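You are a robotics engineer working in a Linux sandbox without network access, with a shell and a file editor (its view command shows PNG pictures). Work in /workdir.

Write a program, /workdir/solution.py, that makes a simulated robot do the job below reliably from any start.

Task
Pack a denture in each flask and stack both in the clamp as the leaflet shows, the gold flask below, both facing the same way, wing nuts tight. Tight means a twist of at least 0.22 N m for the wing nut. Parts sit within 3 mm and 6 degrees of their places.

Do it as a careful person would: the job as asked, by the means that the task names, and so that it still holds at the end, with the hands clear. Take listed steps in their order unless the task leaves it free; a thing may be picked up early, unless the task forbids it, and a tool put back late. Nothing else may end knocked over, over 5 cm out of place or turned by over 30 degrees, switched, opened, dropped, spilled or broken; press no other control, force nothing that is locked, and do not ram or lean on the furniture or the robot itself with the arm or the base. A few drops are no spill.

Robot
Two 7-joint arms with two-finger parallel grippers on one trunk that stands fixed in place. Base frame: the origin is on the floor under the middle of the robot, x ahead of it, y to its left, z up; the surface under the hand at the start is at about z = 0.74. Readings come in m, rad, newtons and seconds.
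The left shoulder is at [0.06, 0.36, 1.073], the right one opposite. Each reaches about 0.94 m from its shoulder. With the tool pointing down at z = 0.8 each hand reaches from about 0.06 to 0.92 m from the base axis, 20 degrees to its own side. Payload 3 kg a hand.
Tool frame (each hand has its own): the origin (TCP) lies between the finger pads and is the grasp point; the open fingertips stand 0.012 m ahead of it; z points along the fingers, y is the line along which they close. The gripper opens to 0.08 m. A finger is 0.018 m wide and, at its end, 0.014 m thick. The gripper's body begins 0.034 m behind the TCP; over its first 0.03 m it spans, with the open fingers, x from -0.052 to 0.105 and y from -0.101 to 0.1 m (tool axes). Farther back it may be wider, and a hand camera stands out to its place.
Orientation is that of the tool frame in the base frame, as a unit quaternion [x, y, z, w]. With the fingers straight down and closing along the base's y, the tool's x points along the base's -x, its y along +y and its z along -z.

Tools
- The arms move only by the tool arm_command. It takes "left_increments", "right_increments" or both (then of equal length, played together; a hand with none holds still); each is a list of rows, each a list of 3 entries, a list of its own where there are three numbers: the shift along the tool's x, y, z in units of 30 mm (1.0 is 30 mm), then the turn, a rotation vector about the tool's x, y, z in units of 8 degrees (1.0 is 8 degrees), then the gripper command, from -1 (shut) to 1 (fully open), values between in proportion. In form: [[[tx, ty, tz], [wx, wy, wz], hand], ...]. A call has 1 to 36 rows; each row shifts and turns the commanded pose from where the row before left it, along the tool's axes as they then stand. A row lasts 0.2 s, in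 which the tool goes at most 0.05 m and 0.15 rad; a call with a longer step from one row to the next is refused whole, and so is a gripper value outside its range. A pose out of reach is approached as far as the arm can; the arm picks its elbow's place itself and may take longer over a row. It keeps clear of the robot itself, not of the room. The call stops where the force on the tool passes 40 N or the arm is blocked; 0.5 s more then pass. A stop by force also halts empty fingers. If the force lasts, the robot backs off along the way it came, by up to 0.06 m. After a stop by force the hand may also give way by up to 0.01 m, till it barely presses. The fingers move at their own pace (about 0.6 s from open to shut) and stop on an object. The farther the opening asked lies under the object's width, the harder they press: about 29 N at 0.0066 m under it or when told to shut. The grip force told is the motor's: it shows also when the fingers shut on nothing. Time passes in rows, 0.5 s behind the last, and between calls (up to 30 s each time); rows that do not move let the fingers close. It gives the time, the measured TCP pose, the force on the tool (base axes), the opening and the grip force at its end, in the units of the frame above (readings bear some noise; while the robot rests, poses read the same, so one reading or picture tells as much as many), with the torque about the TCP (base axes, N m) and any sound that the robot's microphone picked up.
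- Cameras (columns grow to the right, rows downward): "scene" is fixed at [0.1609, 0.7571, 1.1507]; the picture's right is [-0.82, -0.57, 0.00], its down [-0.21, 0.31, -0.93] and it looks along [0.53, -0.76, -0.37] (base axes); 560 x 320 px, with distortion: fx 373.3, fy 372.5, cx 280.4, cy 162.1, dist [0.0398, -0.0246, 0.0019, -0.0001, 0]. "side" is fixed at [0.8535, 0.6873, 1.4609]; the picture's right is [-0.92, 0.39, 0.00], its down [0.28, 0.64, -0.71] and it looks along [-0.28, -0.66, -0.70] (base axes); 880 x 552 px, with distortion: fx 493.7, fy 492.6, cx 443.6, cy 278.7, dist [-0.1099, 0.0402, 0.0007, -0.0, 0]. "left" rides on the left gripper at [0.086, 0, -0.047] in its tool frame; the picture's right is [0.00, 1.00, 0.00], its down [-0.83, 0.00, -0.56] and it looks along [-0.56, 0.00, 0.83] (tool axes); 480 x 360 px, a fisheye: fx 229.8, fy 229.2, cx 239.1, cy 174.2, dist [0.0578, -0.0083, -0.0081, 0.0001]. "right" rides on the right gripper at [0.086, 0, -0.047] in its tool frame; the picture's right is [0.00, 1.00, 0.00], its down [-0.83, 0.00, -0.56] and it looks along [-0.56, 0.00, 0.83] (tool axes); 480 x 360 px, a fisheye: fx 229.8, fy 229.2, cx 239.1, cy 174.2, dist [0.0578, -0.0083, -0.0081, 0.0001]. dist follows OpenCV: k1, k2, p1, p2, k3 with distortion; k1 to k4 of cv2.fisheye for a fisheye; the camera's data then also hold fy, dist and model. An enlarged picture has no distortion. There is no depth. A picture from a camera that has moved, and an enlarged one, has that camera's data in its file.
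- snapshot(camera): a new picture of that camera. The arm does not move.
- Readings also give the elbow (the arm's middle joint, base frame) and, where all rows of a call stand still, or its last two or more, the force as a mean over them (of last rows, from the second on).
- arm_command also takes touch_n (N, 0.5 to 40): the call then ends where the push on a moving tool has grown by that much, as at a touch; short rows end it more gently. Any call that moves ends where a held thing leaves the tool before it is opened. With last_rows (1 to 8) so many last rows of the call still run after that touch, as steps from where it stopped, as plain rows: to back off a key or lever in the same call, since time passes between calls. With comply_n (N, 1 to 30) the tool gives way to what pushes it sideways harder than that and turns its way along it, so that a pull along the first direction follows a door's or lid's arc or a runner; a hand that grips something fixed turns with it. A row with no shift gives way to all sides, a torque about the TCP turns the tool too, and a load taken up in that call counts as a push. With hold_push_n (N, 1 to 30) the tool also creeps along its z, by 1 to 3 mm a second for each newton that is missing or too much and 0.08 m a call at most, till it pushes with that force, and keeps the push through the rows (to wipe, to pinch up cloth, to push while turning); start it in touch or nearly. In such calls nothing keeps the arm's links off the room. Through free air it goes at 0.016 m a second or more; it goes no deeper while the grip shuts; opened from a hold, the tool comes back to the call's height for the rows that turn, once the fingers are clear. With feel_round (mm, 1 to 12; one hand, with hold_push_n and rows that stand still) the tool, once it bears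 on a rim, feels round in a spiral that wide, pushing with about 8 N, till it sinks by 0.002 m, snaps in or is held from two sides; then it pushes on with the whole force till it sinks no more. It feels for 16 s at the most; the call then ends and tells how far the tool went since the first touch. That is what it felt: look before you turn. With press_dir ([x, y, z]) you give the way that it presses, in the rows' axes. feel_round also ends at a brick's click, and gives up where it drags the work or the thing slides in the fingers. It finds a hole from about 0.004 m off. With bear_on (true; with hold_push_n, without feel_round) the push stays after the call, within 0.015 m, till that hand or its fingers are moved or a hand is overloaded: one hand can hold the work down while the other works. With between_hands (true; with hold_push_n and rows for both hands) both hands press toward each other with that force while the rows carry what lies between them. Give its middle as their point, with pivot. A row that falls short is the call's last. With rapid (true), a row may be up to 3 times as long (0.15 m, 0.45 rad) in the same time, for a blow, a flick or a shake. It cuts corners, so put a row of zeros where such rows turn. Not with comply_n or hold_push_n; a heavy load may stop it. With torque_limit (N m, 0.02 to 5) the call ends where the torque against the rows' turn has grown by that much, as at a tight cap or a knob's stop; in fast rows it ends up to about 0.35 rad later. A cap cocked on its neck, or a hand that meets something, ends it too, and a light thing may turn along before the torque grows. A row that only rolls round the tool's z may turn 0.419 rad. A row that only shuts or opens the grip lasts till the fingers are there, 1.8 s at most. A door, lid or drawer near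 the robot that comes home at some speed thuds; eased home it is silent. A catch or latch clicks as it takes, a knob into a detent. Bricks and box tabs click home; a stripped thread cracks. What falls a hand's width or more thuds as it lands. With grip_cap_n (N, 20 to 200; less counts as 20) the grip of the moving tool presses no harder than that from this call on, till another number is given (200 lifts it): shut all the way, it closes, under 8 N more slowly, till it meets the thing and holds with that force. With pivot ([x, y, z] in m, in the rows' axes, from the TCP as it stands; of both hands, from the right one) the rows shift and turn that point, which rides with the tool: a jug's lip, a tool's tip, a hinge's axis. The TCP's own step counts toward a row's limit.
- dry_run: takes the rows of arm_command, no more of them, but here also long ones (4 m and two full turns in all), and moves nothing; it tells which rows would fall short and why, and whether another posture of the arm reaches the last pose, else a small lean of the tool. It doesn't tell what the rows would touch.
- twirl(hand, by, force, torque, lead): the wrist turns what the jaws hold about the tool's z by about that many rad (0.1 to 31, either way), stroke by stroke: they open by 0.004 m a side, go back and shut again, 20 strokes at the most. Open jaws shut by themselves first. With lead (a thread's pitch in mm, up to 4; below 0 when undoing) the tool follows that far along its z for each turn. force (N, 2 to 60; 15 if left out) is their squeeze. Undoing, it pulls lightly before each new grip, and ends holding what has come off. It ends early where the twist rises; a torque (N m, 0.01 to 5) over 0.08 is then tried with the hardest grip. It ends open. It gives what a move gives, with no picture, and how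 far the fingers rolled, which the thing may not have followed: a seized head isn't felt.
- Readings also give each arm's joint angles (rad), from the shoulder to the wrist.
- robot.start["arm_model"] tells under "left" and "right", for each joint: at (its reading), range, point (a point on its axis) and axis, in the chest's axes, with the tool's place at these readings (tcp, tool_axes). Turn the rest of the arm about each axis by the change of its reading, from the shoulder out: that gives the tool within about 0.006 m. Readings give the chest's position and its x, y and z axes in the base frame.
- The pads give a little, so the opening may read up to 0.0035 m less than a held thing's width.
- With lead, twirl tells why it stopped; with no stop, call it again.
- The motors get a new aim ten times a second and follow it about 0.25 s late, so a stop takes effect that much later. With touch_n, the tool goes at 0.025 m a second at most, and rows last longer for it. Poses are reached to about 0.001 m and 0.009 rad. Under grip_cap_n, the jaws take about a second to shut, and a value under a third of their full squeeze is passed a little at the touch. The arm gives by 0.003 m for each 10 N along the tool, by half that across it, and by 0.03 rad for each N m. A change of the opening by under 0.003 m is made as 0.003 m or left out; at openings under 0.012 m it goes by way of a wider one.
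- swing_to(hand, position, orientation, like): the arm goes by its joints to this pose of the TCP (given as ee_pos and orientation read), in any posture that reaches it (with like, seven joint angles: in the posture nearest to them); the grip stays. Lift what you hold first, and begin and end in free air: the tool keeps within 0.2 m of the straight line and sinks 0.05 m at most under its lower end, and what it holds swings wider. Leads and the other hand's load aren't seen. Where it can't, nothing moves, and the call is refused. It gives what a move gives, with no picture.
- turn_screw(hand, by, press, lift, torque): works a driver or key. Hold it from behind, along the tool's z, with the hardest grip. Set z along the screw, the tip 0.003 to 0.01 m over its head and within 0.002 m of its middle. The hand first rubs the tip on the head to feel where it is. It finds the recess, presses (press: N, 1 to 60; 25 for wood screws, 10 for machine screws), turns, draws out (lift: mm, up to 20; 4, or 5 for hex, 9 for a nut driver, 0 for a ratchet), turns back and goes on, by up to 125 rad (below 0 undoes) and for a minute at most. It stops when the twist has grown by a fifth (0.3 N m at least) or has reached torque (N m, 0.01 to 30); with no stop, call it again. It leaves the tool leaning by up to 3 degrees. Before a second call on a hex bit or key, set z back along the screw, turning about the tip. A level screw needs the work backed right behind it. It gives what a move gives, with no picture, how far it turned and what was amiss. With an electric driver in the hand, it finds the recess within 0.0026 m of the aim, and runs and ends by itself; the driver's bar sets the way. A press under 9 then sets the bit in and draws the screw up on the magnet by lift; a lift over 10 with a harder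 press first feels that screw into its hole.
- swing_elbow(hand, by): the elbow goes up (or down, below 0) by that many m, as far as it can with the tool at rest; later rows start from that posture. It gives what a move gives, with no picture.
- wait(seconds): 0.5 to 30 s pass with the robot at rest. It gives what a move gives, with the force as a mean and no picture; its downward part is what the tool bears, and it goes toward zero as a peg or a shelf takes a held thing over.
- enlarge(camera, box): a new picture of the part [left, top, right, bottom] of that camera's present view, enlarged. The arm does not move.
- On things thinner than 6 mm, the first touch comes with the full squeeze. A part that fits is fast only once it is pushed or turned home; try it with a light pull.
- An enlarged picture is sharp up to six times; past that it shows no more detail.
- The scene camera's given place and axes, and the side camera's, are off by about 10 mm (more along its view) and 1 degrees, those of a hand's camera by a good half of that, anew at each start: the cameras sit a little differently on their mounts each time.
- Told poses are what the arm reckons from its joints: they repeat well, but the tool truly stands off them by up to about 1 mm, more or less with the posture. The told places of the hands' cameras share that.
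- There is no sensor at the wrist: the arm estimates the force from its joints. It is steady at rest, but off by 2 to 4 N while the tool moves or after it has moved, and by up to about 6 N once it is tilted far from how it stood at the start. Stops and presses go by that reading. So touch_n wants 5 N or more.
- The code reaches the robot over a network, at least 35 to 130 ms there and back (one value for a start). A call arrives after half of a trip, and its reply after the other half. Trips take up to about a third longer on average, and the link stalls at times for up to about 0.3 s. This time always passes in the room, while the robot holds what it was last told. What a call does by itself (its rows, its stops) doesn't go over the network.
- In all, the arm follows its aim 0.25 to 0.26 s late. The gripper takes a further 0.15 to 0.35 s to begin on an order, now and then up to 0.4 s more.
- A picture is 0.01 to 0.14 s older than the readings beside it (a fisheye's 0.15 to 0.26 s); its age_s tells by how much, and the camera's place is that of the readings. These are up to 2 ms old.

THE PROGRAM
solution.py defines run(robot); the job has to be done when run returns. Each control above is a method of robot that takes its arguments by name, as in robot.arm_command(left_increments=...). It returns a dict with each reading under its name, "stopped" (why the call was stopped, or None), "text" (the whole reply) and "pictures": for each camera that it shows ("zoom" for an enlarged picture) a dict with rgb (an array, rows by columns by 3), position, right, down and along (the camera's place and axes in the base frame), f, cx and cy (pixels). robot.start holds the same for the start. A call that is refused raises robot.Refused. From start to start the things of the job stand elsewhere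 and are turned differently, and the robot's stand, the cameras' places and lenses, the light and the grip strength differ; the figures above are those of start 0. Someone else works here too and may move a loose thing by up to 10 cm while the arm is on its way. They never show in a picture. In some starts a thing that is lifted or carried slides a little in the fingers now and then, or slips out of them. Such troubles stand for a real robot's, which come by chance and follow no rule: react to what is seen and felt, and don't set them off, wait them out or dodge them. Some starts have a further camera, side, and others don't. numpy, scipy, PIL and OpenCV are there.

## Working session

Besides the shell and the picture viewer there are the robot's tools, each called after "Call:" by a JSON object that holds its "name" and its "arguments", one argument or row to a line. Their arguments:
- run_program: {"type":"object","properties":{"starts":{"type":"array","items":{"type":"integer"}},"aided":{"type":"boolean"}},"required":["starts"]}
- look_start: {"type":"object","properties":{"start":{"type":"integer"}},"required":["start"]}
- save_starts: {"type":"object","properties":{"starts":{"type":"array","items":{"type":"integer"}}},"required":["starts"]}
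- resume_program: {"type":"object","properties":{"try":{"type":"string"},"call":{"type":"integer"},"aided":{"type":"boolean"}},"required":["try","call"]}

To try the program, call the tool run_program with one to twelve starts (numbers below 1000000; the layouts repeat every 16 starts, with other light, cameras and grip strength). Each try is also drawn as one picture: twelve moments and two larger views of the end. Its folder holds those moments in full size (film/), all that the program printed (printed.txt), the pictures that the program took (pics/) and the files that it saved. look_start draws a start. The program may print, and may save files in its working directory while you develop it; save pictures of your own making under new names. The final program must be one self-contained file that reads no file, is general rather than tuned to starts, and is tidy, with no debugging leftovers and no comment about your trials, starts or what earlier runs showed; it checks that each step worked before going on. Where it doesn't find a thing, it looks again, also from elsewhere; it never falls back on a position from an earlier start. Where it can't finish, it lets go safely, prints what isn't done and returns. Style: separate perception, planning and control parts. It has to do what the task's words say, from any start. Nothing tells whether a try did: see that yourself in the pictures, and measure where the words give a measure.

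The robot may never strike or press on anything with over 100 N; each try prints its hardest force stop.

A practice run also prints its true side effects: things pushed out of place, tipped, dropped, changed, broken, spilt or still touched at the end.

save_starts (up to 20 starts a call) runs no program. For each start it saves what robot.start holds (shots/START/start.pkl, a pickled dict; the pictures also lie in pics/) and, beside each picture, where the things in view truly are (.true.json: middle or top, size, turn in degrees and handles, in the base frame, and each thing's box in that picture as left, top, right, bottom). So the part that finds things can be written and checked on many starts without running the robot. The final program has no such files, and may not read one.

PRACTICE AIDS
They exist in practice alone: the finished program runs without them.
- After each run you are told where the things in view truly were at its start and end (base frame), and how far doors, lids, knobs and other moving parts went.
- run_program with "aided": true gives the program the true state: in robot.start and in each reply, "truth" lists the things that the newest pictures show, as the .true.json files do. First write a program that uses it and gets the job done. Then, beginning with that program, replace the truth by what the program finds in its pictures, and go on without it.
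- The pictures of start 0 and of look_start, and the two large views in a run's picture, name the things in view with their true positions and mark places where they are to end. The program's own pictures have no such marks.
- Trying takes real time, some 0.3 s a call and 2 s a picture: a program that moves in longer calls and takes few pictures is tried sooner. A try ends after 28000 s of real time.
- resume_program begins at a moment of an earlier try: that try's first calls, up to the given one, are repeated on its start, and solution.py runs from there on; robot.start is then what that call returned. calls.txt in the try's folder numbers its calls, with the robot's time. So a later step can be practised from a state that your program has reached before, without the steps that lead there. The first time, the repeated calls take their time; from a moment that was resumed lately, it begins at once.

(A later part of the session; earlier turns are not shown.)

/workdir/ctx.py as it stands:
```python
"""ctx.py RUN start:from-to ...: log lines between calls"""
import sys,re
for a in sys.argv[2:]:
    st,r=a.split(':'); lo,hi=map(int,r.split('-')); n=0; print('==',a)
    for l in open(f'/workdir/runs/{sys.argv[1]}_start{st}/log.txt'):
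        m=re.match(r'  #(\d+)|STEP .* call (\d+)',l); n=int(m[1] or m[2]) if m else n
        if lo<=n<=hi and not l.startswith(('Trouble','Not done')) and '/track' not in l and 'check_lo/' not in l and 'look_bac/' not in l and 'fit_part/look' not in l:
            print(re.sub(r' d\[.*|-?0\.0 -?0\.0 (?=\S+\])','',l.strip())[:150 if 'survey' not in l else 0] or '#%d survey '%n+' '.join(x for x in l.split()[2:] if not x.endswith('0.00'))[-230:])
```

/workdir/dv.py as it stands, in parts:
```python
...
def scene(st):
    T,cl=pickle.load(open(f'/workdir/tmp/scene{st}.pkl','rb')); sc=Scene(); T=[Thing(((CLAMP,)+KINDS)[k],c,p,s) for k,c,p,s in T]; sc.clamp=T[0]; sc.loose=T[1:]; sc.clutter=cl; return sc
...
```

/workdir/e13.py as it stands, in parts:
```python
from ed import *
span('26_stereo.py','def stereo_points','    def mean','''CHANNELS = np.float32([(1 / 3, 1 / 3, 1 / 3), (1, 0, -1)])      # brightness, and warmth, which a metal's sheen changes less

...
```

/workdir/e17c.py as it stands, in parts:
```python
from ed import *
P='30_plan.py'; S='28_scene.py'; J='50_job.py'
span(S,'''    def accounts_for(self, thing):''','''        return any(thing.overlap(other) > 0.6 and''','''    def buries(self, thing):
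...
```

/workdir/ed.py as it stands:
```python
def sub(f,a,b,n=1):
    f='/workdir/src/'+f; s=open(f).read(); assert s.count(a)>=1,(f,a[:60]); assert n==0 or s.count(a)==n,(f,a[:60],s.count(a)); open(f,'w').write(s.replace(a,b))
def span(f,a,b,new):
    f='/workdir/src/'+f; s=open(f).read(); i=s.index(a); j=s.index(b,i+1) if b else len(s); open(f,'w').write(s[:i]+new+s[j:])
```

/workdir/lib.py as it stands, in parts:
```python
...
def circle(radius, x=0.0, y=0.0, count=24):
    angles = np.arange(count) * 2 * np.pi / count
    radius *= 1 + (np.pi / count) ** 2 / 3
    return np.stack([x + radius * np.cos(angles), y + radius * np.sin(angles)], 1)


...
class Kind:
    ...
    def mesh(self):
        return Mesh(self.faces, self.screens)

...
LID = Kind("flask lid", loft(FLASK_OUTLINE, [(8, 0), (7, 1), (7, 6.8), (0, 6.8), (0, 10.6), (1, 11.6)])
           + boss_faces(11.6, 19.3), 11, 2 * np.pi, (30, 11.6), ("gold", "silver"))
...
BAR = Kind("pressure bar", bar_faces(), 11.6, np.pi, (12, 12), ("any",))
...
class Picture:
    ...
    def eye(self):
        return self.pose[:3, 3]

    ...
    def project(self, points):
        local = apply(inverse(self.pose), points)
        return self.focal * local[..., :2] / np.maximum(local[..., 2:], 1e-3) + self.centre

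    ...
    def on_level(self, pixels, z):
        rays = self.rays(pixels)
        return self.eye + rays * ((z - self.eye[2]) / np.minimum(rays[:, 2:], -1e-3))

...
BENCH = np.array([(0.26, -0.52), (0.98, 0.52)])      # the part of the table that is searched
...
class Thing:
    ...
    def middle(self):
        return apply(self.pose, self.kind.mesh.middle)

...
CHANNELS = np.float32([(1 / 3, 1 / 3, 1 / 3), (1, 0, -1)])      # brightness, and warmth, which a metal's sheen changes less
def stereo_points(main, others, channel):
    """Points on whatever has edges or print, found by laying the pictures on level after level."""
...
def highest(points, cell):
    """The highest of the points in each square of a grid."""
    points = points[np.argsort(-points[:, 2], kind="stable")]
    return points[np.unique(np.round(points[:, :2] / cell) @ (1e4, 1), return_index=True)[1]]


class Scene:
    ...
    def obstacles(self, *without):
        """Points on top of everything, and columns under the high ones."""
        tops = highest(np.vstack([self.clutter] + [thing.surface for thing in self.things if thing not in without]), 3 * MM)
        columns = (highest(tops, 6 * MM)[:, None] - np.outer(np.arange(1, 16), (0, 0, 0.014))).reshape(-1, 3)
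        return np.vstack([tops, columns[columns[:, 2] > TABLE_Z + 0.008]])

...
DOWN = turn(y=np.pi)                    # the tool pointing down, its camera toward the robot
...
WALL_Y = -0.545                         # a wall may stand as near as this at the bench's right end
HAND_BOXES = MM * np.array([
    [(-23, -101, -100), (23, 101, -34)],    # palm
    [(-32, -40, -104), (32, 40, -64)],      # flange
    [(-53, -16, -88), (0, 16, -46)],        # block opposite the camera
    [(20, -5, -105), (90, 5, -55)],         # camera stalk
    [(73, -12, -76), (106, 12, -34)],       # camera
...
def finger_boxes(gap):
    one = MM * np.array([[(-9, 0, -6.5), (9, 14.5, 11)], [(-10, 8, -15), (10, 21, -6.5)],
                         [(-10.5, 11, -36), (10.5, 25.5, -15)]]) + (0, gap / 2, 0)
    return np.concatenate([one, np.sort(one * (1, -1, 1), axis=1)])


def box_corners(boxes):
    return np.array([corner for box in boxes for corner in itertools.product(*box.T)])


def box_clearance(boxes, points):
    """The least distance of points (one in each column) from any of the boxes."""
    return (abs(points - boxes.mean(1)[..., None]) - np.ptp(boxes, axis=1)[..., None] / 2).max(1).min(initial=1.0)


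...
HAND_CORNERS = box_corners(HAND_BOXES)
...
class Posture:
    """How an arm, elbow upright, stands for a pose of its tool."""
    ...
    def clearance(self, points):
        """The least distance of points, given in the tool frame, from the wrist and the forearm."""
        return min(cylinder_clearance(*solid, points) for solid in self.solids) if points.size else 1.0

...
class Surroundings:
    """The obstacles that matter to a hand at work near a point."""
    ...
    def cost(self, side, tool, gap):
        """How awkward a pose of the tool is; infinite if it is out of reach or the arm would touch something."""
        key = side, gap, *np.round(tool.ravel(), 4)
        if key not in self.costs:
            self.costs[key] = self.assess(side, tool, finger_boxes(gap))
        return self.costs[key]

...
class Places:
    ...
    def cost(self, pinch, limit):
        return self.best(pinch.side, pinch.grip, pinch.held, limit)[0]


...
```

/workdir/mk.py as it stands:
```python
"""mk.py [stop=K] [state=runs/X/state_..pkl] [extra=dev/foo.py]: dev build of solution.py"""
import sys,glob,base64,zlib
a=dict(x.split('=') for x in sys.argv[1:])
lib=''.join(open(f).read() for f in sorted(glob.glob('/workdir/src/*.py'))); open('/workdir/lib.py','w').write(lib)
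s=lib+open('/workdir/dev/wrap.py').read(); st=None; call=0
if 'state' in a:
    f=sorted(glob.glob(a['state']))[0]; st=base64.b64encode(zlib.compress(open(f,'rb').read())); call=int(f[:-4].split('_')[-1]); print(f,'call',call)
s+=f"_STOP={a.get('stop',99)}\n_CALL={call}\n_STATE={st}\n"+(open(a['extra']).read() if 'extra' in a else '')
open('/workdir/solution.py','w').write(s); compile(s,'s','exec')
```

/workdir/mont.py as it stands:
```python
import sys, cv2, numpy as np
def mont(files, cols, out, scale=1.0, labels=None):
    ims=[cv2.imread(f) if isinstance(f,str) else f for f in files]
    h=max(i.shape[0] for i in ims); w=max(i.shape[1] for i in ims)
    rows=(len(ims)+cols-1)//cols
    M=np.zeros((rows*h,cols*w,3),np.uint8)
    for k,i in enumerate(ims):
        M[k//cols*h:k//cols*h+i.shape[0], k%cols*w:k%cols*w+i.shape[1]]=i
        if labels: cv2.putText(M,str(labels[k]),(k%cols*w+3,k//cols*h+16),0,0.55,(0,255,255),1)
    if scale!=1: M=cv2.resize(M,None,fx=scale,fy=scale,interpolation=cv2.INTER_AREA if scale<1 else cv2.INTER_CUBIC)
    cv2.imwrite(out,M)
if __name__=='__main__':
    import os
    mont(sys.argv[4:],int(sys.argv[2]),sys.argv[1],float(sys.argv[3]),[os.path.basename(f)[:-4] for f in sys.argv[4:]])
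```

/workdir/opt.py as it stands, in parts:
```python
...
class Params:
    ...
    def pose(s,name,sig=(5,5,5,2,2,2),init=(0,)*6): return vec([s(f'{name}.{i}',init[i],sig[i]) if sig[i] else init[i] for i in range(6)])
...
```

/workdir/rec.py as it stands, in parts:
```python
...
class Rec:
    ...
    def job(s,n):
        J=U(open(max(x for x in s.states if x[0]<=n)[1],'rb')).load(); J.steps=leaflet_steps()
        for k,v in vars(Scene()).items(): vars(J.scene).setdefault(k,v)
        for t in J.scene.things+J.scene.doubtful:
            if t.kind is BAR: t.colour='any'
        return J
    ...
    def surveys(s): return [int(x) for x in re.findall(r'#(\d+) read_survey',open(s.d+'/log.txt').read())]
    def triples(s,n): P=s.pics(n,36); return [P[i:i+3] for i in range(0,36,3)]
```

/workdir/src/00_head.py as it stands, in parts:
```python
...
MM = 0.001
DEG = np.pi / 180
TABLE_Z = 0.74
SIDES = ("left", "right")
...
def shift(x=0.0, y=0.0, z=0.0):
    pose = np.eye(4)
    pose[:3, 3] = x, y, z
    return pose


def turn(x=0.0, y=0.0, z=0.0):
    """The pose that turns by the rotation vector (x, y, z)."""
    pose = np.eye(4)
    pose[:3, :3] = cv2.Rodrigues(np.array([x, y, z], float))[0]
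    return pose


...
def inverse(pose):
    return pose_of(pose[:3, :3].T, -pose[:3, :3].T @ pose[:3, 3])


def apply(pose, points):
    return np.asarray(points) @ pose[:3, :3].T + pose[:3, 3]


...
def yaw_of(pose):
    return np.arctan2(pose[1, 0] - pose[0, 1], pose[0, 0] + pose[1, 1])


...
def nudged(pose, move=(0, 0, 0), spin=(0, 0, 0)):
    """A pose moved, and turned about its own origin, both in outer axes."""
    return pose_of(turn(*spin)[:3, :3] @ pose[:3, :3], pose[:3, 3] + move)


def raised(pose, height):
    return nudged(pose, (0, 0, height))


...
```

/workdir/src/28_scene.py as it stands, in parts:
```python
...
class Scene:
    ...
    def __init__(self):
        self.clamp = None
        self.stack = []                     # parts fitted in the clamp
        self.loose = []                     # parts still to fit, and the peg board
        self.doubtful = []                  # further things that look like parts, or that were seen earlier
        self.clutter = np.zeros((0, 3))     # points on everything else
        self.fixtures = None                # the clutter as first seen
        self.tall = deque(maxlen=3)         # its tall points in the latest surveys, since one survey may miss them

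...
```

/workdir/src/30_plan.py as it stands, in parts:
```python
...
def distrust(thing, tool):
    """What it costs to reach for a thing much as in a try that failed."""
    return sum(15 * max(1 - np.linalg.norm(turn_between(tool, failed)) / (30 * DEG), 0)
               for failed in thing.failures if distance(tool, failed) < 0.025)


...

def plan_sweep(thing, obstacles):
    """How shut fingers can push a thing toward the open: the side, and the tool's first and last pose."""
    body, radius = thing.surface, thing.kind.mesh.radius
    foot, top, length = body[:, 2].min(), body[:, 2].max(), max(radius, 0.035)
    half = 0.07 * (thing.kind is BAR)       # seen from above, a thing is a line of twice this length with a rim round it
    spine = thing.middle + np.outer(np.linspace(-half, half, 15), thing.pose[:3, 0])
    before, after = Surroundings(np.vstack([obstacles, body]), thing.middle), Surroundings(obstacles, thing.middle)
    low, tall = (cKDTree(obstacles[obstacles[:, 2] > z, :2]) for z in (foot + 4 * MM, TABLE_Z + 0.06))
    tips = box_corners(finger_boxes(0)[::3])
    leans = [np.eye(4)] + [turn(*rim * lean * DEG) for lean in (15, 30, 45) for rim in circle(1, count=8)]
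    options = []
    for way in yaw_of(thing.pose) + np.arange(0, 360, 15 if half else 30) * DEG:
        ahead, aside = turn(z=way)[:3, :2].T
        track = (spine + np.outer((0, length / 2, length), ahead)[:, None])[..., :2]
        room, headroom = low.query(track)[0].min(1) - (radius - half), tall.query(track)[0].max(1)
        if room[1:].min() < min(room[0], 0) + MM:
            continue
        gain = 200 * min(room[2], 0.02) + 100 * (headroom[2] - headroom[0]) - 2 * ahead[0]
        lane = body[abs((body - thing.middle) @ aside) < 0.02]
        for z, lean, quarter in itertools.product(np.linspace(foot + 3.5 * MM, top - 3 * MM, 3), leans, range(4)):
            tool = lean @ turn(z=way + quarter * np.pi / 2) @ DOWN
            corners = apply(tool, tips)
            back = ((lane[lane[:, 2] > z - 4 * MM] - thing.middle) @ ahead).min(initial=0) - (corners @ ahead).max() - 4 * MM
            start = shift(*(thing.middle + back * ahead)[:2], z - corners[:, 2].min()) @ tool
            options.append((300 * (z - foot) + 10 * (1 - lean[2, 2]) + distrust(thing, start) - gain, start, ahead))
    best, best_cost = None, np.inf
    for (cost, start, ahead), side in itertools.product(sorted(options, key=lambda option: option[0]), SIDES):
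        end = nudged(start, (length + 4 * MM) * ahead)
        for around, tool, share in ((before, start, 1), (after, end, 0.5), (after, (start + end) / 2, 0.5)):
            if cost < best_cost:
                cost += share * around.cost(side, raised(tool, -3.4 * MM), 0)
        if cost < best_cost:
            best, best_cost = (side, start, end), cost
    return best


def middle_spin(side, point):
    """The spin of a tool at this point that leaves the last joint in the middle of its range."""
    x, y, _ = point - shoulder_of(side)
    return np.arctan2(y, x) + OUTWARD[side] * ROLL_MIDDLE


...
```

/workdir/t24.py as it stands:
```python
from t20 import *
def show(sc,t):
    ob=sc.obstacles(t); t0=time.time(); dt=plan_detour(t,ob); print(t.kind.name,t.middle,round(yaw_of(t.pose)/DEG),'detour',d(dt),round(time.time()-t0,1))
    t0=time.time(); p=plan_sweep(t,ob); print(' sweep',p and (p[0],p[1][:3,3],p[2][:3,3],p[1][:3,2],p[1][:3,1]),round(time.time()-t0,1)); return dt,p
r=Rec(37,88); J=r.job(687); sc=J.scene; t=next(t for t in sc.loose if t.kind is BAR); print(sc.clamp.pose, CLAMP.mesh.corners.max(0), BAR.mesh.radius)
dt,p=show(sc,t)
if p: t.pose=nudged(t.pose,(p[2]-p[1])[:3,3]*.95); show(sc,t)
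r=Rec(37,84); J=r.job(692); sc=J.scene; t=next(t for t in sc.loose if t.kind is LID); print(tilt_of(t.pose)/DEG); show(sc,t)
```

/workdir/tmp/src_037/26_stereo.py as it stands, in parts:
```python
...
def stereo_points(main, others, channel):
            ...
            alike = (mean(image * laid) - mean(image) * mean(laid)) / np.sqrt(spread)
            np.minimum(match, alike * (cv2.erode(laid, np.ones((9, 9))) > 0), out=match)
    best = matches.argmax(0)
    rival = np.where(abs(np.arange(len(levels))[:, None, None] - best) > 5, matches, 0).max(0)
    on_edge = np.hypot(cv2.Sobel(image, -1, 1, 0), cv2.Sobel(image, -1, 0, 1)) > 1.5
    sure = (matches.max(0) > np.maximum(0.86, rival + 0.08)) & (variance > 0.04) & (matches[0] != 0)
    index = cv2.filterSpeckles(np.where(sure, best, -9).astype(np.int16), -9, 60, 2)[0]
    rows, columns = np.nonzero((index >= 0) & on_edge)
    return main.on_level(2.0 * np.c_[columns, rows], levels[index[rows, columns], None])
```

```bash
cd /workdir && export OMP_NUM_THREADS=1 && cat > t25.py <<'E'
from t20 import *
def top(sc,t,size=.25):
    im=np.full((500,500,3),255,np.uint8); ob=highest(sc.obstacles(t),.003); f=250/size
    px=lambda p:(int(250-(p[1]-t.middle[1])*f),int(250-(p[0]-t.middle[0])*f))
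    for p in ob[np.argsort(ob[:,2])]:
        c=cv2.applyColorMap(np.uint8([[np.clip((p[2]-.74)/.2,0,1)**.6*255]]),cv2.COLORMAP_JET)[0,0].tolist(); cv2.circle(im,px(p),2,c,-1)
    for p in t.surface: cv2.circle(im,px(p),1,(0,0,0),-1)
    cv2.line(im,px((0,WALL_Y)),px((1,WALL_Y)),(255,0,255)); return im
if __name__=='__main__':
    r=Rec(37,88); J=r.job(687); sc=J.scene; t=next(t for t in sc.loose if t.kind is BAR); a=top(sc,t)
    ob=sc.obstacles(t); S=Surroundings(ob,t.middle)
    for x in (.47,.51,.55,.59,.63,.67):
        out=[]
        for lean in (0,15,30,45):
            best=np.inf
            for q in range(4):
                T=turn(x=-lean*DEG)@turn(z=q*np.pi/2)@DOWN; c=apply(T,box_corners(finger_boxes(0)[::3])); T=shift(x,.079,.7435-c[:,2].min()-.0034)@T
                best=min(best,S.cost('left',T,0),S.cost('right',T,0))
            out.append(round(best,1))
        print(x,out)
    r=Rec(37,84); J=r.job(692); sc=J.scene; t=next(t for t in sc.loose if t.kind is LID); cv2.imwrite('tmp/m.png',np.hstack([a,top(sc,t)]))
E
python t25.py
```

```text
0.47 [np.float64(0.0), np.float64(0.3), np.float64(6.1), np.float64(6.2)]
0.51 [np.float64(0.4), np.float64(2.8), np.float64(5.9), np.float64(5.0)]
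0.55 [inf, inf, inf, inf]
0.59 [inf, inf, inf, inf]
0.63 [inf, np.float64(11.3), inf, np.float64(3.9)]
0.67 [np.float64(1.2), np.float64(0.9), np.float64(1.0), np.float64(1.9)]
```

View /workdir/tmp/m.png

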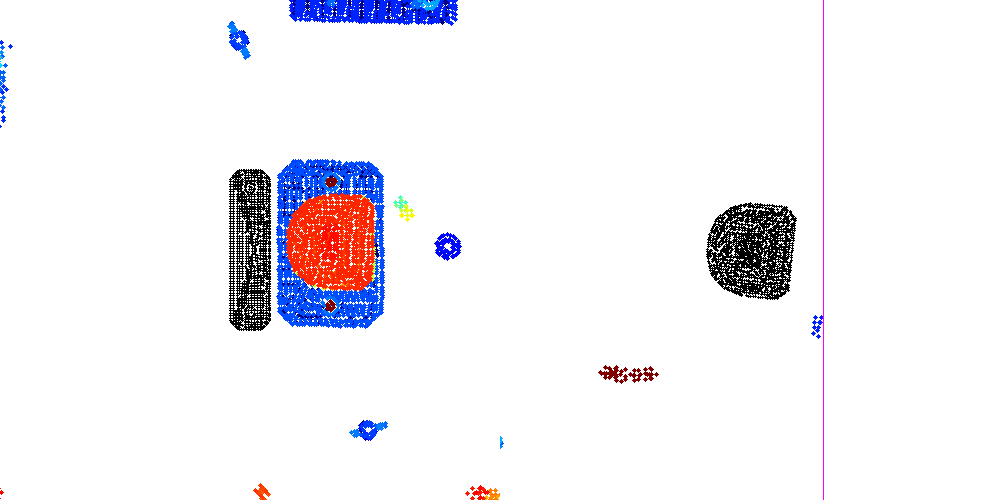

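```bash
cd /workdir && export OMP_NUM_THREADS=1 && cat > t26.py <<'E'
from t20 import *
r=Rec(37,88); J=r.job(687); sc=J.scene; t=next(t for t in sc.loose if t.kind is BAR)
ob=sc.obstacles(t); S=Surroundings(ob,t.middle)
for lean in (15,30,45):
  for q in (1,3):
    T=turn(x=-lean*DEG)@turn(z=q*np.pi/2)@DOWN; c=apply(T,box_corners(finger_boxes(0)[::3])); T=shift(.57,.079,.7435-c[:,2].min()-.0034)@T
    L=lambda p:np.ascontiguousarray(apply(inverse(T),p).T); P=Posture('left',T)
    print(lean,q,T[:3,2],P.reachable,P.joints,'fing',box_clearance(finger_boxes(0),L(S.close)).round(4),'hand',box_clearance(HAND_BOXES,L(S.near)).round(4),'arm',P.clearance(L(S.tall)).round(4),apply(T,HAND_CORNERS)[:,2].min().round(3))
# tall stereo clusters in first surveys
from scipy.cluster.hierarchy import fclusterdata
for st in (111,109,84,80,81,83,86,87,88,89,90,91):
    r=Rec(37,st); c=r.job(r.states[0][0]).scene.fixtures; c=c[(c[:,2]>.80)]
    lab=fclusterdata(c[::1],.025,'distance'); print(st,[(int((lab==k).sum()),*(np.median(c[lab==k],0)*1000).round().astype(int).tolist()) for k in set(lab) if (lab==k).sum()<400])
E
python t26.py
```

```text
15 1 [ 0.    -0.259 -0.966] True [0.514 0.648 0.    2.083 0.697 0.359 1.435] fing 0.0168 hand -0.0097 arm -0.0047 0.78
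15 3 [-0.    -0.259 -0.966] True [ 0.514  0.648 -0.     2.083  0.697  0.359 -1.706] fing 0.0168 hand 0.0009 arm -0.0047 0.758
30 1 [ 0.    -0.5   -0.866] True [0.471 0.653 0.    2.054 1.229 0.493 0.915] fing 0.0115 hand -0.011 arm 0.0357 0.767
30 3 [-0.    -0.5   -0.866] True [ 0.471  0.653 -0.     2.054  1.229  0.493 -2.226] fing 0.0115 hand 0.0124 arm 0.0357 0.731
45 1 [ 0.    -0.707 -0.707] True [0.384 0.677 0.    2.042 1.497 0.717 0.617] fing 0.0103 hand -0.0045 arm 0.0574 0.749
45 3 [-0.    -0.707 -0.707] True [ 0.384  0.677 -0.     2.042  1.497  0.717 -2.524] fing 0.0103 hand 0.0273 arm 0.0574 0.703
111 [(36, 328, -376, 896), (38, 327, -182, 887), (127, 935, -181, 820), (65, 940, -69, 824), (33, 771, 519, 815), (23, 766, 436, 801), (43, 763, 394, 862)]
109 [(38, 325, -368, 864), (62, 321, -185, 853), (4, 748, 369, 804), (51, 763, 397, 863), (14, 767, 517, 814), (346, 918, 530, 827), (19, 776, -115, 952)]
84 [(138, 879, 527, 838), (2, 709, 455, 804), (34, 713, 446, 863)]
80 [(100, 870, 508, 860), (9, 584, 468, 808), (29, 711, 447, 820), (10, 731, 475, 802), (4, 665, 515, 802), (4, 666, 554, 802), (31, 710, 565, 811)]
81 [(348, 887, 512, 849), (71, 711, 524, 814), (4, 728, 395, 804), (40, 713, 397, 859)]
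83 [(160, 888, 528, 851), (40, 710, 568, 810), (4, 719, 473, 803), (45, 715, 449, 861)]
86 [(188, 886, 529, 848), (14, 523, 500, 802), (8, 585, 491, 804), (47, 711, 568, 816), (35, 713, 446, 860), (8, 719, 481, 807)]
87 [(84, 713, 552, 818), (8, 711, 441, 803), (41, 713, 396, 861), (1, 715, 382, 804)]
88 [(85, 321, -187, 846), (34, 288, -424, 833), (68, 323, -362, 865), (16, 328, 67, 880), (12, 467, 127, 807), (106, 763, 500, 824), (16, 763, 382, 802), (45, 762, 344, 860)]
89 [(9, 719, 571, 803), (38, 712, 443, 864), (35, 716, 482, 808), (22, 967, 557, 808), (112, 872, 515, 848)]
90 [(46, 764, 447, 859), (130, 932, 532, 834), (4, 474, 127, 804), (52, 323, -183, 867), (6, 261, -352, 807), (18, 304, -331, 820)]
91 [(238, 883, 524, 851), (12, 585, 470, 817), (4, 667, 555, 804), (45, 711, 565, 813), (36, 713, 447, 863), (24, 734, 458, 809)]
```

```bash
cd /workdir && export OMP_NUM_THREADS=1 && cat > e17d.py <<'E'
from ed import *
P='30_plan.py'; S='28_scene.py'
sub(S,'deque(maxlen=3)','deque(maxlen=2)')
span(P,'def plan_sweep(','def middle_spin','''def plan_sweep(thing, obstacles):
    """How shut fingers can push a thing toward the open: the side, and the tool's first and last pose."""
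    body, radius = thing.surface, thing.kind.mesh.radius
    foot, top = body[:, 2].min(), body[:, 2].max()
    half = 0.06 * (thing.kind is BAR)       # seen from above, a thing is a line of twice this length with a rim round it
    spine = thing.middle + np.outer(np.linspace(-half, half, 15), thing.pose[:3, 0])
    before, after = Surroundings(np.vstack([obstacles, body]), thing.middle), Surroundings(obstacles, thing.middle)
    trees = [cKDTree(obstacles[obstacles[:, 2] > z, :2]) for z in (foot + 4 * MM, TABLE_Z + 0.06)]
    tips = box_corners(finger_boxes(0)[::3])
    leans = [np.eye(4)] + [turn(*rim * lean * DEG) for lean in (12, 21, 32, 45) for rim in circle(1, count=8)]
    options = []
    for way, length in itertools.product(yaw_of(thing.pose) + np.arange(0, 360, 15 if half else 30) * DEG,
                                         (0.035,) if thing.kind.small else (0.035, 0.055)):
        ahead, aside = turn(z=way)[:3, :2].T
        track = (spine + np.outer((0, length / 2, length), ahead)[:, None])[..., :2]
        low, tall = (np.minimum(tree.query(track)[0], track[..., 1] - WALL_Y) for tree in trees)
        room, headroom = low.min(1) - (radius - half), tall.max(1)
        if room[1:].min() < min(room[0], 0) + MM:
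            continue
        gain = 200 * min(room[2], 0.02) + 100 * (headroom[2] - headroom[0]) - 2 * ahead[0]
        lane = body[abs((body - thing.middle) @ aside) < 0.02] - thing.middle
        for z in np.linspace(foot + 3.5 * MM, top - 3 * MM, 3):
            rear = (lane[lane[:, 2] + thing.middle[2] > z - 4 * MM] @ ahead).min(initial=0)
            for lean, quarter in itertools.product(leans, range(4)):
                tool = lean @ turn(z=way + quarter * np.pi / 2) @ DOWN
                corners = apply(tool, tips)
                place = thing.middle + (rear - (corners @ ahead).max() - 4 * MM) * ahead
                start = shift(*place[:2], z - corners[:, 2].min()) @ tool
                cost = 300 * (z - foot) + 10 * (1 - lean[2, 2]) + distrust(thing, start) - gain
                options.append((cost, start, (length + 4 * MM) * ahead))
    best, best_cost = None, np.inf
    for (cost, start, move), side in itertools.product(sorted(options, key=lambda option: option[0]), SIDES):
        for around, share in ((before, 0), (after, 1)):
            if cost < best_cost:
                cost += around.cost(side, raised(nudged(start, share * move), -3.4 * MM), 0)
        if cost < best_cost:
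            best, best_cost = (side, start, nudged(start, move)), cost
    return best


''')
E
python e17d.py && python mk.py >/dev/null; cat >> t24.py <<'E'
c=sc.clutter; sc.clutter=c[~((c[:,0]<.35)&(c[:,2]>.8))]
for _ in range(3):
    dt,p=show(sc,t)
    if dt or not p: break
    t.pose=nudged(t.pose,(p[2]-p[1])[:3,3]*.9)
E
python t24.py
```

```text
[[ 1.     0.008  0.     0.577]
 [-0.008  1.     0.    -0.002]
 [ 0.     0.     1.     0.74 ]
 [ 0.     0.     0.     1.   ]] [0.082 0.052 0.205] 0.08079367178189142
pressure bar [0.57  0.079 0.746] 0 detour None 2.1
 sweep ('left', array([0.67 , 0.079, 0.758]), array([0.631, 0.079, 0.758]), array([-0.154, -0.154, -0.976]), array([ 0.988, -0.014, -0.154])) 3.2
pressure bar [0.533 0.079 0.746] 0 detour ('left', np.float64(10.1), 5, (-45, 0, 6), 90) 1.3
 sweep ('left', array([0.438, 0.054, 0.754]), array([0.495, 0.069, 0.754]), array([ 0., -0., -1.]), array([0.966, 0.257, 0.   ])) 2.9
1.9090959104164224e-06
flask lid [ 0.431 -0.472  0.75 ] 174 detour None 0.2
 sweep ('right', array([ 0.49 , -0.445,  0.754]), array([ 0.454, -0.461,  0.754]), array([ 0., -0., -1.]), array([0.912, 0.411, 0.   ])) 1.5
flask lid [ 0.431 -0.472  0.75 ] 174 detour ('right', np.float64(12.8), 45, (0, 0, 15.5), 0) 0.2
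 sweep ('right', array([ 0.49 , -0.445,  0.754]), array([ 0.454, -0.461,  0.754]), array([ 0., -0., -1.]), array([0.912, 0.411, 0.   ])) 1.4
```

```bash
cd /workdir && export OMP_NUM_THREADS=1 && cat > t27.py <<'E'
from t20 import *
from mont import mont
ims=[];lab=[]
for st,k in ((84,1),(84,2),(84,3),(109,0),(88,0),(88,1),(111,0)):
    r=Rec(37,st); n=r.surveys()[k]
    for j,(main,*others) in enumerate(r.triples(n)):
        pts=np.vstack([stereo_points(main,others,c) for c in CHANNELS]); pts=pts[(pts[:,2]>.82)&(pts[:,0]<.84)&(pts[:,1]<.33)]
        cl=r.job(n).scene.clamp; pts=pts[np.hypot(*(pts[:,:2]-cl.middle[:2]).T)>.09]
        if len(pts)>8:
            im=main.rgb[...,::-1].copy()
            for u in main.project(pts): cv2.circle(im,tuple(u.astype(int).tolist()),2,(0,0,255),-1)
            ims.append(im); lab.append(f'{st}/{k}/{j} {len(pts)} z{np.median(pts[:,2]):.2f}')
print(lab); mont(ims[:12],4,'/workdir/tmp/m.png',.6,lab[:12])
E
python t27.py
```

```text
['84/2/2 17 z0.84', '84/2/11 145 z0.94', '109/0/6 107 z0.84', '109/0/8 55 z0.94', '109/0/11 120 z0.85', '88/0/0 19 z0.87', '88/0/6 164 z0.85', '88/0/11 266 z0.85', '88/1/0 13 z0.89', '88/1/6 54 z0.88', '88/1/11 158 z0.88', '111/0/0 33 z0.88', '111/0/6 114 z0.88', '111/0/11 119 z0.88']
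```

View /workdir/tmp/m.png

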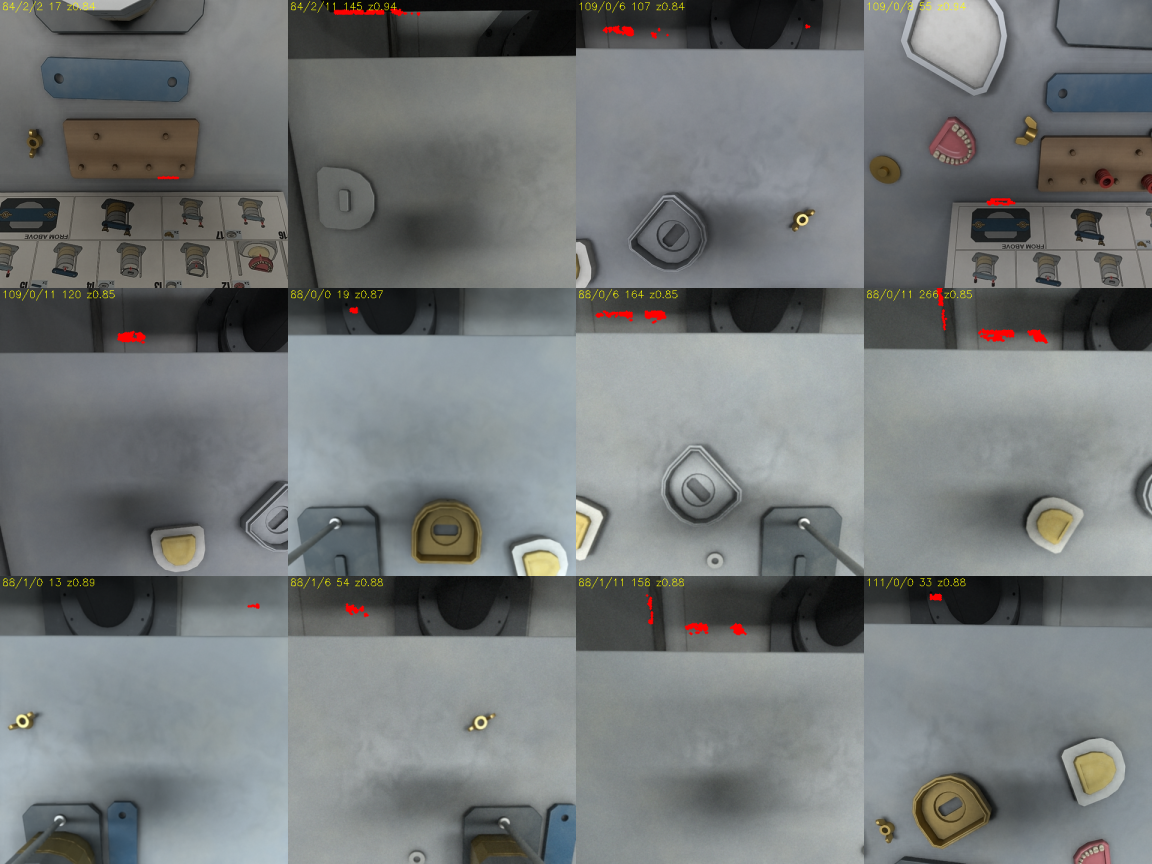

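```bash
cd /workdir && export OMP_NUM_THREADS=1 && cat > t28.py <<'E'
from t20 import *
for st in (84,109,88,111,90):
    r=Rec(37,st); n=r.surveys()[min(2,len(r.surveys())-1) if st==84 else 0]; out=[]
    for j,(main,*others) in enumerate(r.triples(n)):
        if j not in (0,5,6,11): continue
        pts=np.vstack([stereo_points(main,others,c) for c in CHANNELS]); pts=pts[(pts[:,2]>.76)&(pts[:,0]<.37)]
        if len(pts): out.append((j,len(pts),main.on_level(main.project(pts),TABLE_Z)[:,0].max().round(3)))
    print(st,out)
E
python t28.py
```

```text
84 [(6, 20, np.float64(0.238)), (11, 145, np.float64(0.198))]
109 [(0, 15, np.float64(0.298)), (5, 6, np.float64(0.283)), (6, 114, np.float64(0.285)), (11, 140, np.float64(0.295))]
88 [(0, 19, np.float64(0.272)), (5, 8, np.float64(0.297)), (6, 221, np.float64(0.289)), (11, 303, np.float64(0.299))]
111 [(0, 33, np.float64(0.272)), (5, 5, np.float64(0.287)), (6, 114, np.float64(0.28)), (11, 119, np.float64(0.276))]
90 [(0, 1, np.float64(0.286)), (5, 5, np.float64(0.286)), (6, 229, np.float64(0.366)), (11, 94, np.float64(0.298))]
```

```bash
cd /workdir && export OMP_NUM_THREADS=1 && cat > e17e.py <<'E'
from ed import *
sub('26_stereo.py','''    return main.on_level(2.0 * np.c_[columns, rows], levels[index[rows, columns], None])
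''','''    pixels = 2.0 * np.c_[columns, rows]
    over_bench = main.on_level(pixels, TABLE_Z)[:, 0] > BENCH[0, 0] + 0.045     # the floor lies under all the levels
    return main.on_level(pixels, levels[index[rows, columns], None])[over_bench]
''')
sub('30_plan.py','''        if room[1:].min() < min(room[0], 0) + MM:
            continue
        gain''','''        if room[1:].min() < min(room[0], 0) + MM or ahead[1] < -0.2 and spine[:, 1].min() < WALL_Y + 0.15:
            continue
        gain''')
E
python e17e.py && python mk.py > /dev/null; cat t5.py; ls tmp/scene*.pkl | wc -l; ls runs/037_start88/state_12* runs/037_start109/state_17*
```

```text
from dv import *
import sys,os
for st in map(int,sys.argv[1:]):
    J=Job.__new__(Job); sc=J.scene=scene(st); J.surveys=1; J.setbacks=9; out=[]; t=time.time(); J.steps=leaflet_steps(); hauled=np.zeros(3)
    J.inspect=lambda *a:True
    d=lambda tr:f"{tr.side[0]}{tr.cost:.0f}/{np.arccos(-tr.tool[2,2].clip(-1))/DEG:.0f}" if tr else 'NONE'
    def aside(x):
        global hauled
        p=plan_detour(x,sc.obstacles(x)); s=d(p)
        for how in 'hss':
            if hemmed_in(x,p):
                if how=='h':
                    b=next((o for o in sc.loose if o.kind is BOARD and distance(o.pose,x.pose)<.11),None)
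                    if not b: continue
                    R=sc.riders(b,.5); pl=plan_haul(x,b,sc,[m for m in np.c_[circle(.042)[::3],np.zeros(8)]-hauled if np.linalg.norm(m)>.02],p.cost-5 if p else np.inf)
                    if not pl: s+=' nohaul'; continue
                    L=[r for r in sc.riders(b) if r not in R]
                    for r in R+[b]: r.pose=nudged(r.pose,pl[1])
                    for r in L:
                        if not r.overlap(b) and tilt_of(r.pose)<1.3: r.pose=levelled(r.pose,TABLE_Z)
                    for r in sc.riders(b):
                        if r not in R+L: r.pose=nudged(r.pose,pl[1]); s+=' pushes'
                    hauled=hauled+pl[1]; s+=' HAUL%s%s'%((pl[1][:2]*1000).round(),d(pl[0]))
                else:
                    pl=not p and plan_sweep(x,sc.obstacles(x))
                    if not pl: s+=' nosweep'; break
                    m=(pl[2]-pl[1])[:3,3]*.9; x.pose=nudged(x.pose,m); s+=' SWEEP%s'%(m[:2]*1000).round()
                p=plan_detour(x,sc.obstacles(x)); s+='='+d(p)
        if p: q=resting_places(p.side,x,p.grip,p.held,sc.obstacles(x)).best(p.side,p.grip,p.held)[1]; s+='t%.0f'%(tilt_of(q)/DEG); x.pose=levelled(q,TABLE_Z)
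        return s
    for step in J.steps:
        th=J.find(step); seat=J.seat_of(step); s=th.kind.name.split()[-1][:3]+'(%.0f,%.0f):'%tuple(th.middle[:2]*1000)
        if step.kind in (DISC,MOULD,DENTURE) and len(sc.stack)<6 and th.middle[1]<.1: s+='WRONG'
        for r in sc.riders(th): s+='R'+aside(r)+' '
        if th.kind is BAR:
            p=plan_detour(th,sc.obstacles(th))
            if hemmed_in(th,p):
                mv=np.outer((-0.16, -0.11, -0.07, 0.07, 0.11, 0.16), th.pose[:3, 0] * (1, 1, 0)); t1=time.time(); pl=plan_haul(th,th,sc,mv[np.linalg.norm(mv,axis=1)>.02],p.cost-5 if p else np.inf); s+=d(p)+' (%.0fs)'%(time.time()-t1)
                if pl: th.pose=nudged(th.pose,pl[1]); s+=' DRAW%s%s>'%((pl[1][:2]*1000).round(),d(pl[0]))
                else: s+=' NODRAW '
        for k in range(2):
            ob=sc.obstacles(th); P=Places(J.targets(th,seat),ob); tr=tilt_of(th.pose)<8*DEG and plan_pinch(th,ob,P.cost,th.kind is NUT)
            de=tr and tr.cost>12 and not k and plan_detour(th,ob)
            if k or tr and not (de and (de.cost+8<tr.cost or hemmed_in(th,de))): break
            s+=('!'+d(tr) if tr else '')+'D'+aside(th)+'>'
        if not tr or tr.cost>10 or s[-1]!=':': out.append(s+d(tr))
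        th.pose=nearest_twin(CLAMP,seat,P.best(tr.side,tr.grip,tr.held)[1]) if tr else seat; sc.loose.remove(th); sc.stack.append(th)
    print(st,f'{time.time()-t:.0f}s',*out,flush=True)
16
runs/037_start109/state_17_1009.pkl
runs/037_start109/state_17_1087.pkl
runs/037_start109/state_17_1165.pkl
runs/037_start109/state_17_1243.pkl
runs/037_start109/state_17_1321.pkl
runs/037_start109/state_17_1399.pkl
runs/037_start109/state_17_1477.pkl
runs/037_start109/state_17_1555.pkl
runs/037_start109/state_17_1633.pkl
runs/037_start109/state_17_1711.pkl
runs/037_start109/state_17_851.pkl
runs/037_start109/state_17_931.pkl
runs/037_start88/state_12_1072.pkl
runs/037_start88/state_12_1150.pkl
runs/037_start88/state_12_1228.pkl
runs/037_start88/state_12_1306.pkl
runs/037_start88/state_12_1384.pkl
runs/037_start88/state_12_562.pkl
runs/037_start88/state_12_604.pkl
runs/037_start88/state_12_682.pkl
runs/037_start88/state_12_760.pkl
runs/037_start88/state_12_838.pkl
runs/037_start88/state_12_916.pkl
runs/037_start88/state_12_994.pkl
```

```bash
cd /workdir && export OMP_NUM_THREADS=1 && python mk.py stop=12 'state=runs/037_start84/state_11_617*' && (nohup python t5.py 0 1 2 3 4 5 6 7 > tmp/t5a.txt 2>&1 &) && (nohup python t5.py 8 9 10 11 12 13 14 15 > tmp/t5b.txt 2>&1 &); sleep 2
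```

```text
runs/037_start84/state_11_617.pkl call 617
```

Call:
{"name": "resume_program", "arguments": {
  "try": "037_start84",
  "call": 617
}}

```text
start 84: the program ran to its end; ended at 1020 s after 39 calls; force stops 0; side effects: none; picture: runs/038_start84/film.png
truly, at the start (base frame, m): flask clamp middle [0.609, 0.057, 0.843], turned -90.0 degrees; gold flask bottom middle [0.429, 0.184, 0.756], turned 75.0 degrees; knock-out disc middle [0.781, 0.338, 0.747], turned 115.0 degrees; plaster mould middle [0.398, 0.322, 0.754], turned -36.0 degrees; upper denture middle [0.551, 0.323, 0.748], turned -20.0 degrees; gold flask top middle [0.742, 0.23, 0.758], turned -76.0 degrees; gold flask lid middle [0.684, 0.362, 0.749], turned -85.0 degrees; silver flask bottom middle [0.556, -0.14, 0.756], turned 168.0 degrees; knock-out disc middle [0.773, -0.19, 0.747], turned -80.0 degrees; plaster mould middle [0.521, -0.277, 0.754], turned -131.0 degrees; upper denture middle [0.625, -0.322, 0.748], turned 84.0 degrees; silver flask top middle [0.675, -0.104, 0.758], turned -91.0 degrees; silver flask lid middle [0.669, -0.219, 0.749], turned -90.0 degrees; pressure bar middle [0.704, 0.05, 0.746], turned -92.0 degrees; red spring middle [0.777, 0.417, 0.751], turned -71.0 degrees; thick washer middle [0.79, -0.175, 0.747], turned 130.0 degrees
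truly, at the end (base frame, m): flask clamp middle [0.609, 0.057, 0.843], turned -90.0 degrees; gold flask bottom middle [0.61, 0.057, 0.77], turned 89.0 degrees; knock-out disc middle [0.61, 0.057, 0.769], turned -4.0 degrees; plaster mould middle [0.61, 0.057, 0.781], turned 89.0 degrees; upper denture middle [0.609, 0.056, 0.795], turned 89.0 degrees; gold flask top middle [0.61, 0.057, 0.799], turned 89.0 degrees; gold flask lid middle [0.61, 0.057, 0.82], turned 90.0 degrees; silver flask bottom middle [0.611, 0.057, 0.838], turned 90.0 degrees; knock-out disc middle [0.61, 0.057, 0.837], turned -11.0 degrees; plaster mould middle [0.611, 0.058, 0.849], turned 90.0 degrees; upper denture middle [0.61, 0.057, 0.863], turned 90.0 degrees; silver flask top middle [0.61, 0.057, 0.867], turned 90.0 degrees; silver flask lid middle [0.61, 0.057, 0.888], turned 90.0 degrees; pressure bar middle [0.704, 0.05, 0.746], turned -92.0 degrees; red spring middle [0.777, 0.417, 0.751], turned -71.0 degrees; thick washer middle [0.39, 0.04, 0.743], turned -61.0 degrees
STEP 12 pressure bar call 656 t=1019 cpu=16
```

```bash
cd /workdir && export OMP_NUM_THREADS=1; python ctx.py 038 84:617-660 | cut -c1-150 | head -30; python mk.py stop=13 'state=runs/037_start88/state_12_604*'
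```

```text
== 84:617-660
STEP 11 flask lid call 617 t=0 cpu=1
#621 fit_anyh/fit LID 0.79 [430.8 -472.1 739.5|173.5]
#621 fit_anyh/fit LID 0.80 [430.2 -471.8 740.0|-1.0 -0.4 174.2]
#621 fit_anyh/fit LID 0.46 [428.3 -459.1 768.6|9.1 -31.1 -175.5]
pick flask lid [430.6 -471.9 740.0|173.5] right lean 40 cost 20.6 ((0, 0, 15.5), 0) -> [-13.5 -0.0 23.6|36.8 0.0 90.0]
#627 => track 0.72* 0.71 [431.5 -471.0 739.4|174.0]
#629 => track 0.72* 0.72 [431.9 -471.4 739.3|174.0]
#632 open_to 0.0 gap 32.4 N 20 F[-1.  2.  2.] [432.1 -466.6 767.0|-4.0 -36.5 -84.0]
#635 => check_lo 0.86* 0.86 [-14.2 0.0 24.1|36.7 0.1 90.0]
#635 => check_lo 0.86* 0.86 [-14.2 0.0 24.1|36.7 0.1 90.0]
#640 => check_lo 0.81* 0.81 [-14.2 0.0 24.2|36.7 0.1 90.1]
#640 => check_lo 0.81* 0.81 [-14.2 0.0 24.2|36.7 0.1 90.1]
#641 => track 0.98* 0.98 [609.5 56.4 740.1|89.7]
#645 => track 0.56* 0.55 [610.9 56.8 848.9|89.5]
#647 => check_lo 0.73* 0.69 [-14.2 0.0 24.0|36.7 0.1 90.0]
#647 => check_lo 0.73* 0.69 [-14.2 0.0 24.0|36.7 0.1 90.0]
#651 lower -1.7 F[-0.2  3.8  0.7]
#652 open_to 38.8 gap 38.2 N 0 F[-1.  4.  1.] [608.7 56.7 914.2|-24.1 0.4 0.5]
#656 => look_bac 0.67* 0.66 0.63 [610.4 56.5 876.8|89.5]
STEP 12 pressure bar call 656 t=1019 cpu=16
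runs/037_start88/state_12_604.pkl call 604
```

Call:
{"name": "resume_program", "arguments": {
  "try": "037_start88",
  "call": 604
}}

```text
start 88: the program ran to its end; ended at 1076 s after 102 calls; force stops 0; side effects: none; picture: runs/039_start88/film.png
truly, at the start (base frame, m): flask clamp middle [0.577, -0.002, 0.843], turned 1.0 degrees; gold flask bottom middle [0.527, 0.143, 0.756], turned -91.0 degrees; knock-out disc middle [0.827, 0.234, 0.747], turned -110.0 degrees; plaster mould middle [0.575, 0.276, 0.754], turned -162.0 degrees; upper denture middle [0.826, 0.161, 0.748], turned -99.0 degrees; gold flask top middle [0.682, 0.14, 0.758], turned -91.0 degrees; gold flask lid middle [0.735, 0.258, 0.749], turned -88.0 degrees; silver flask bottom middle [0.473, -0.14, 0.756], turned 44.0 degrees; knock-out disc middle [0.722, -0.355, 0.747], turned -90.0 degrees; plaster mould middle [0.52, -0.31, 0.754], turned -28.0 degrees; upper denture middle [0.846, -0.193, 0.748], turned -98.0 degrees; silver flask top middle [0.71, -0.185, 0.758], turned 171.0 degrees; silver flask lid middle [0.827, -0.413, 0.749], turned 42.0 degrees; pressure bar middle [0.732, -0.032, 0.746], turned -104.0 degrees; red spring middle [0.817, -0.1, 0.761], turned -60.0 degrees; thick washer middle [0.573, -0.119, 0.743], turned 71.0 degrees
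truly, at the end (base frame, m): flask clamp middle [0.577, -0.002, 0.843], turned 1.0 degrees; gold flask bottom middle [0.577, -0.002, 0.77], turned -179.0 degrees; knock-out disc middle [0.577, -0.002, 0.769], turned -64.0 degrees; plaster mould middle [0.577, -0.002, 0.781], turned -179.0 degrees; upper denture middle [0.578, -0.003, 0.795], turned -178.0 degrees; gold flask top middle [0.577, -0.002, 0.799], turned -179.0 degrees; gold flask lid middle [0.578, -0.002, 0.82], turned -179.0 degrees; silver flask bottom middle [0.578, -0.002, 0.838], turned -179.0 degrees; knock-out disc middle [0.578, -0.002, 0.837], turned -149.0 degrees; plaster mould middle [0.578, -0.002, 0.849], turned -179.0 degrees; upper denture middle [0.579, -0.002, 0.863], turned -179.0 degrees; silver flask top middle [0.578, -0.002, 0.867], turned -179.0 degrees; silver flask lid middle [0.578, -0.002, 0.888], turned -180.0 degrees; pressure bar middle [0.577, -0.002, 0.896], turned -179.0 degrees; red spring middle [0.817, -0.1, 0.761], turned -60.0 degrees; thick washer middle [0.573, -0.119, 0.743], turned 71.0 degrees
STEP 13 spring call 706 t=1076 cpu=63
```

```bash
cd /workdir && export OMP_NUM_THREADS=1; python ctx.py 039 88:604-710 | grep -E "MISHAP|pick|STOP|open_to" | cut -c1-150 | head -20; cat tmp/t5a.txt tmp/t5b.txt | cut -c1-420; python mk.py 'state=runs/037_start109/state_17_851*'
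```

```text
pick pressure bar [540.7 83.6 740.0|169.3] left lean 5 cost 14.6 ((30, 0, 6), 90) -> [-35.9 0.0 17.3|-5.0 0.0 -180.0]
#662 open_to 0.0 gap 39.6 N 36 F[-1. -1.  6.] [506.0 91.2 754.5|5.0 -0.9 11.1]
#670 open_to 46.0 gap 45.6 N 0 F[ 1. -2.  2.] [637.0 197.8 753.2|4.0 -2.3 29.9]
pick pressure bar [667.7 178.5 740.0|149.8] left lean 0 cost 4.1 ((0, 0, 6), 90) -> [0.0 -0.0 15.3|-180.0]
#683 open_to 0.0 gap 39.6 N 36 F[ 0. -2.  2.] [669.1 179.6 754.7|0.0 0.5 30.0]
#702 open_to 46.0 gap 45.6 N 0 F[ 1. -3.  3.] [576.1 -2.5 904.4|-0.1 -0.5 179.4]
0 35s den(781,-113):Dr3/0t0>l2/0 bar(689,84):l13/30 (26s) DRAW[  4. 160.]l13/30>l4/0 nut(777,-39):Dr8/7t0>l2/0
1 49s lid(657,293):l11/30 bar(697,15):l17/35 (33s) DRAW[ -0. 160.]l17/35>l5/0 was(744,-26):Dr14/2t2>l2/0 nut(571,-121):Dr3/10t0>r2/0 nut(668,-123):Dr5/22t1>l2/0
2 24s dis(769,287):Rl4/18t0 l10/5 nut(636,60):Dl4/22t1>l2/0 nut(751,101):Dl3/0t0>l2/0
3 23s dis(793,323):l10/25 den(798,226):Dl8/0t0>l3/0 nut(651,119):Dl6/22t1>r2/0
4 48s dis(773,-189):Rr5/7t0 r2/0 bar(705,50):r19/35 (36s) DRAW[  -5. -160.]r19/35>r4/0 nut(774,-56):Dr11/9t0>l1/0
5 42s dis(809,-301):Rr6/6t0 r2/0 bar(693,-57):r15/30 (33s) DRAW[ -10. -160.]r19/45>r4/0 nut(686,47):Dl6/22t0>r1/0
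6 58s bar(701,66):l16/30 (34s) DRAW[ -11. -160.]r18/35>r4/0 was(796,-24):Dr28/25 HAUL[ 0. 42.]l3/0=r8/35t0>l2/0
7 68s bar(701,-21):r14/30 (33s) DRAW[  -7. -110.]r14/30>r9/25 was(804,102):Dl25/42 HAUL[ -0. -42.]r5/0=l10/35t0>l2/0 nut(774,-60):Dr10/40t0>l1/0
8 29s dis(827,234):Rl4/2t1 l9/22 den(826,160):!l31/50Dl5/22t1>l4/0 den(847,-193):Dr6/22t1>r2/0 bar(733,-32):l10/30 (19s) DRAW[ -26. -107.]r12/30>r4/0 nut(782,91):Dl5/22t0>l1/0
9 35s den(724,206):!l22/15Dl3/10t0>l3/0 bar(693,75):r17/30 (20s) DRAW[ -6. 110.]l28/50>!l15/30Dl6/22t1>l4/0
10 10s den(823,227):Dl4/0t0>l3/0 den(823,-109):Dr5/22t1>r3/0 nut(694,131):Dl4/22t1>r2/0 nut(687,36):Dr6/35t0>r2/0
11 56s bar(653,54):l12/25 (29s) DRAW[ 15. 159.]l12/25>l4/0 nut(797,-125):Dr6/22t1>r2/0 nut(814,97):Dl5/10t0>l2/0
12 38s den(743,232):!l15/20Dl3/10t0>l3/0 bar(707,69):l31/50 (25s) DRAW[-3. 70.]l32/50>!l19/45Dl10/35 nosweept0>l4/0 nut(496,15):Dr3/0t0>l1/0
13 196s den(798,157):Dl16/22t1>l3/0 lid(699,300):l11/5 bar(746,16):r17/35 (22s) NODRAW !r21/45Dr17/35 nohaul nosweept0>r4/0 spr(845,18):!l29/39Dl29/39 pushes HAUL[-30. -30.]r21/45=r10/26t0>r2/0 spr(824,52):l10/17 nut(761,-112):Dr22/47t28>l2/0
14 18s dis(872,378):l12/20 dis(861,-193):r14/30 den(794,-73):!r26/45Dr7/10t0>l2/0
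15 101s bar(756,14):r15/30 (27s) DRAW[  -2. -160.]r17/30>r4/0 was(855,-6):DNONE HAUL[-30. -30.]r15/45=r17/45 nosweept0>r2/0 nut(855,131):Dl9/40t0>r2/0
runs/037_start109/state_17_851.pkl call 851
```

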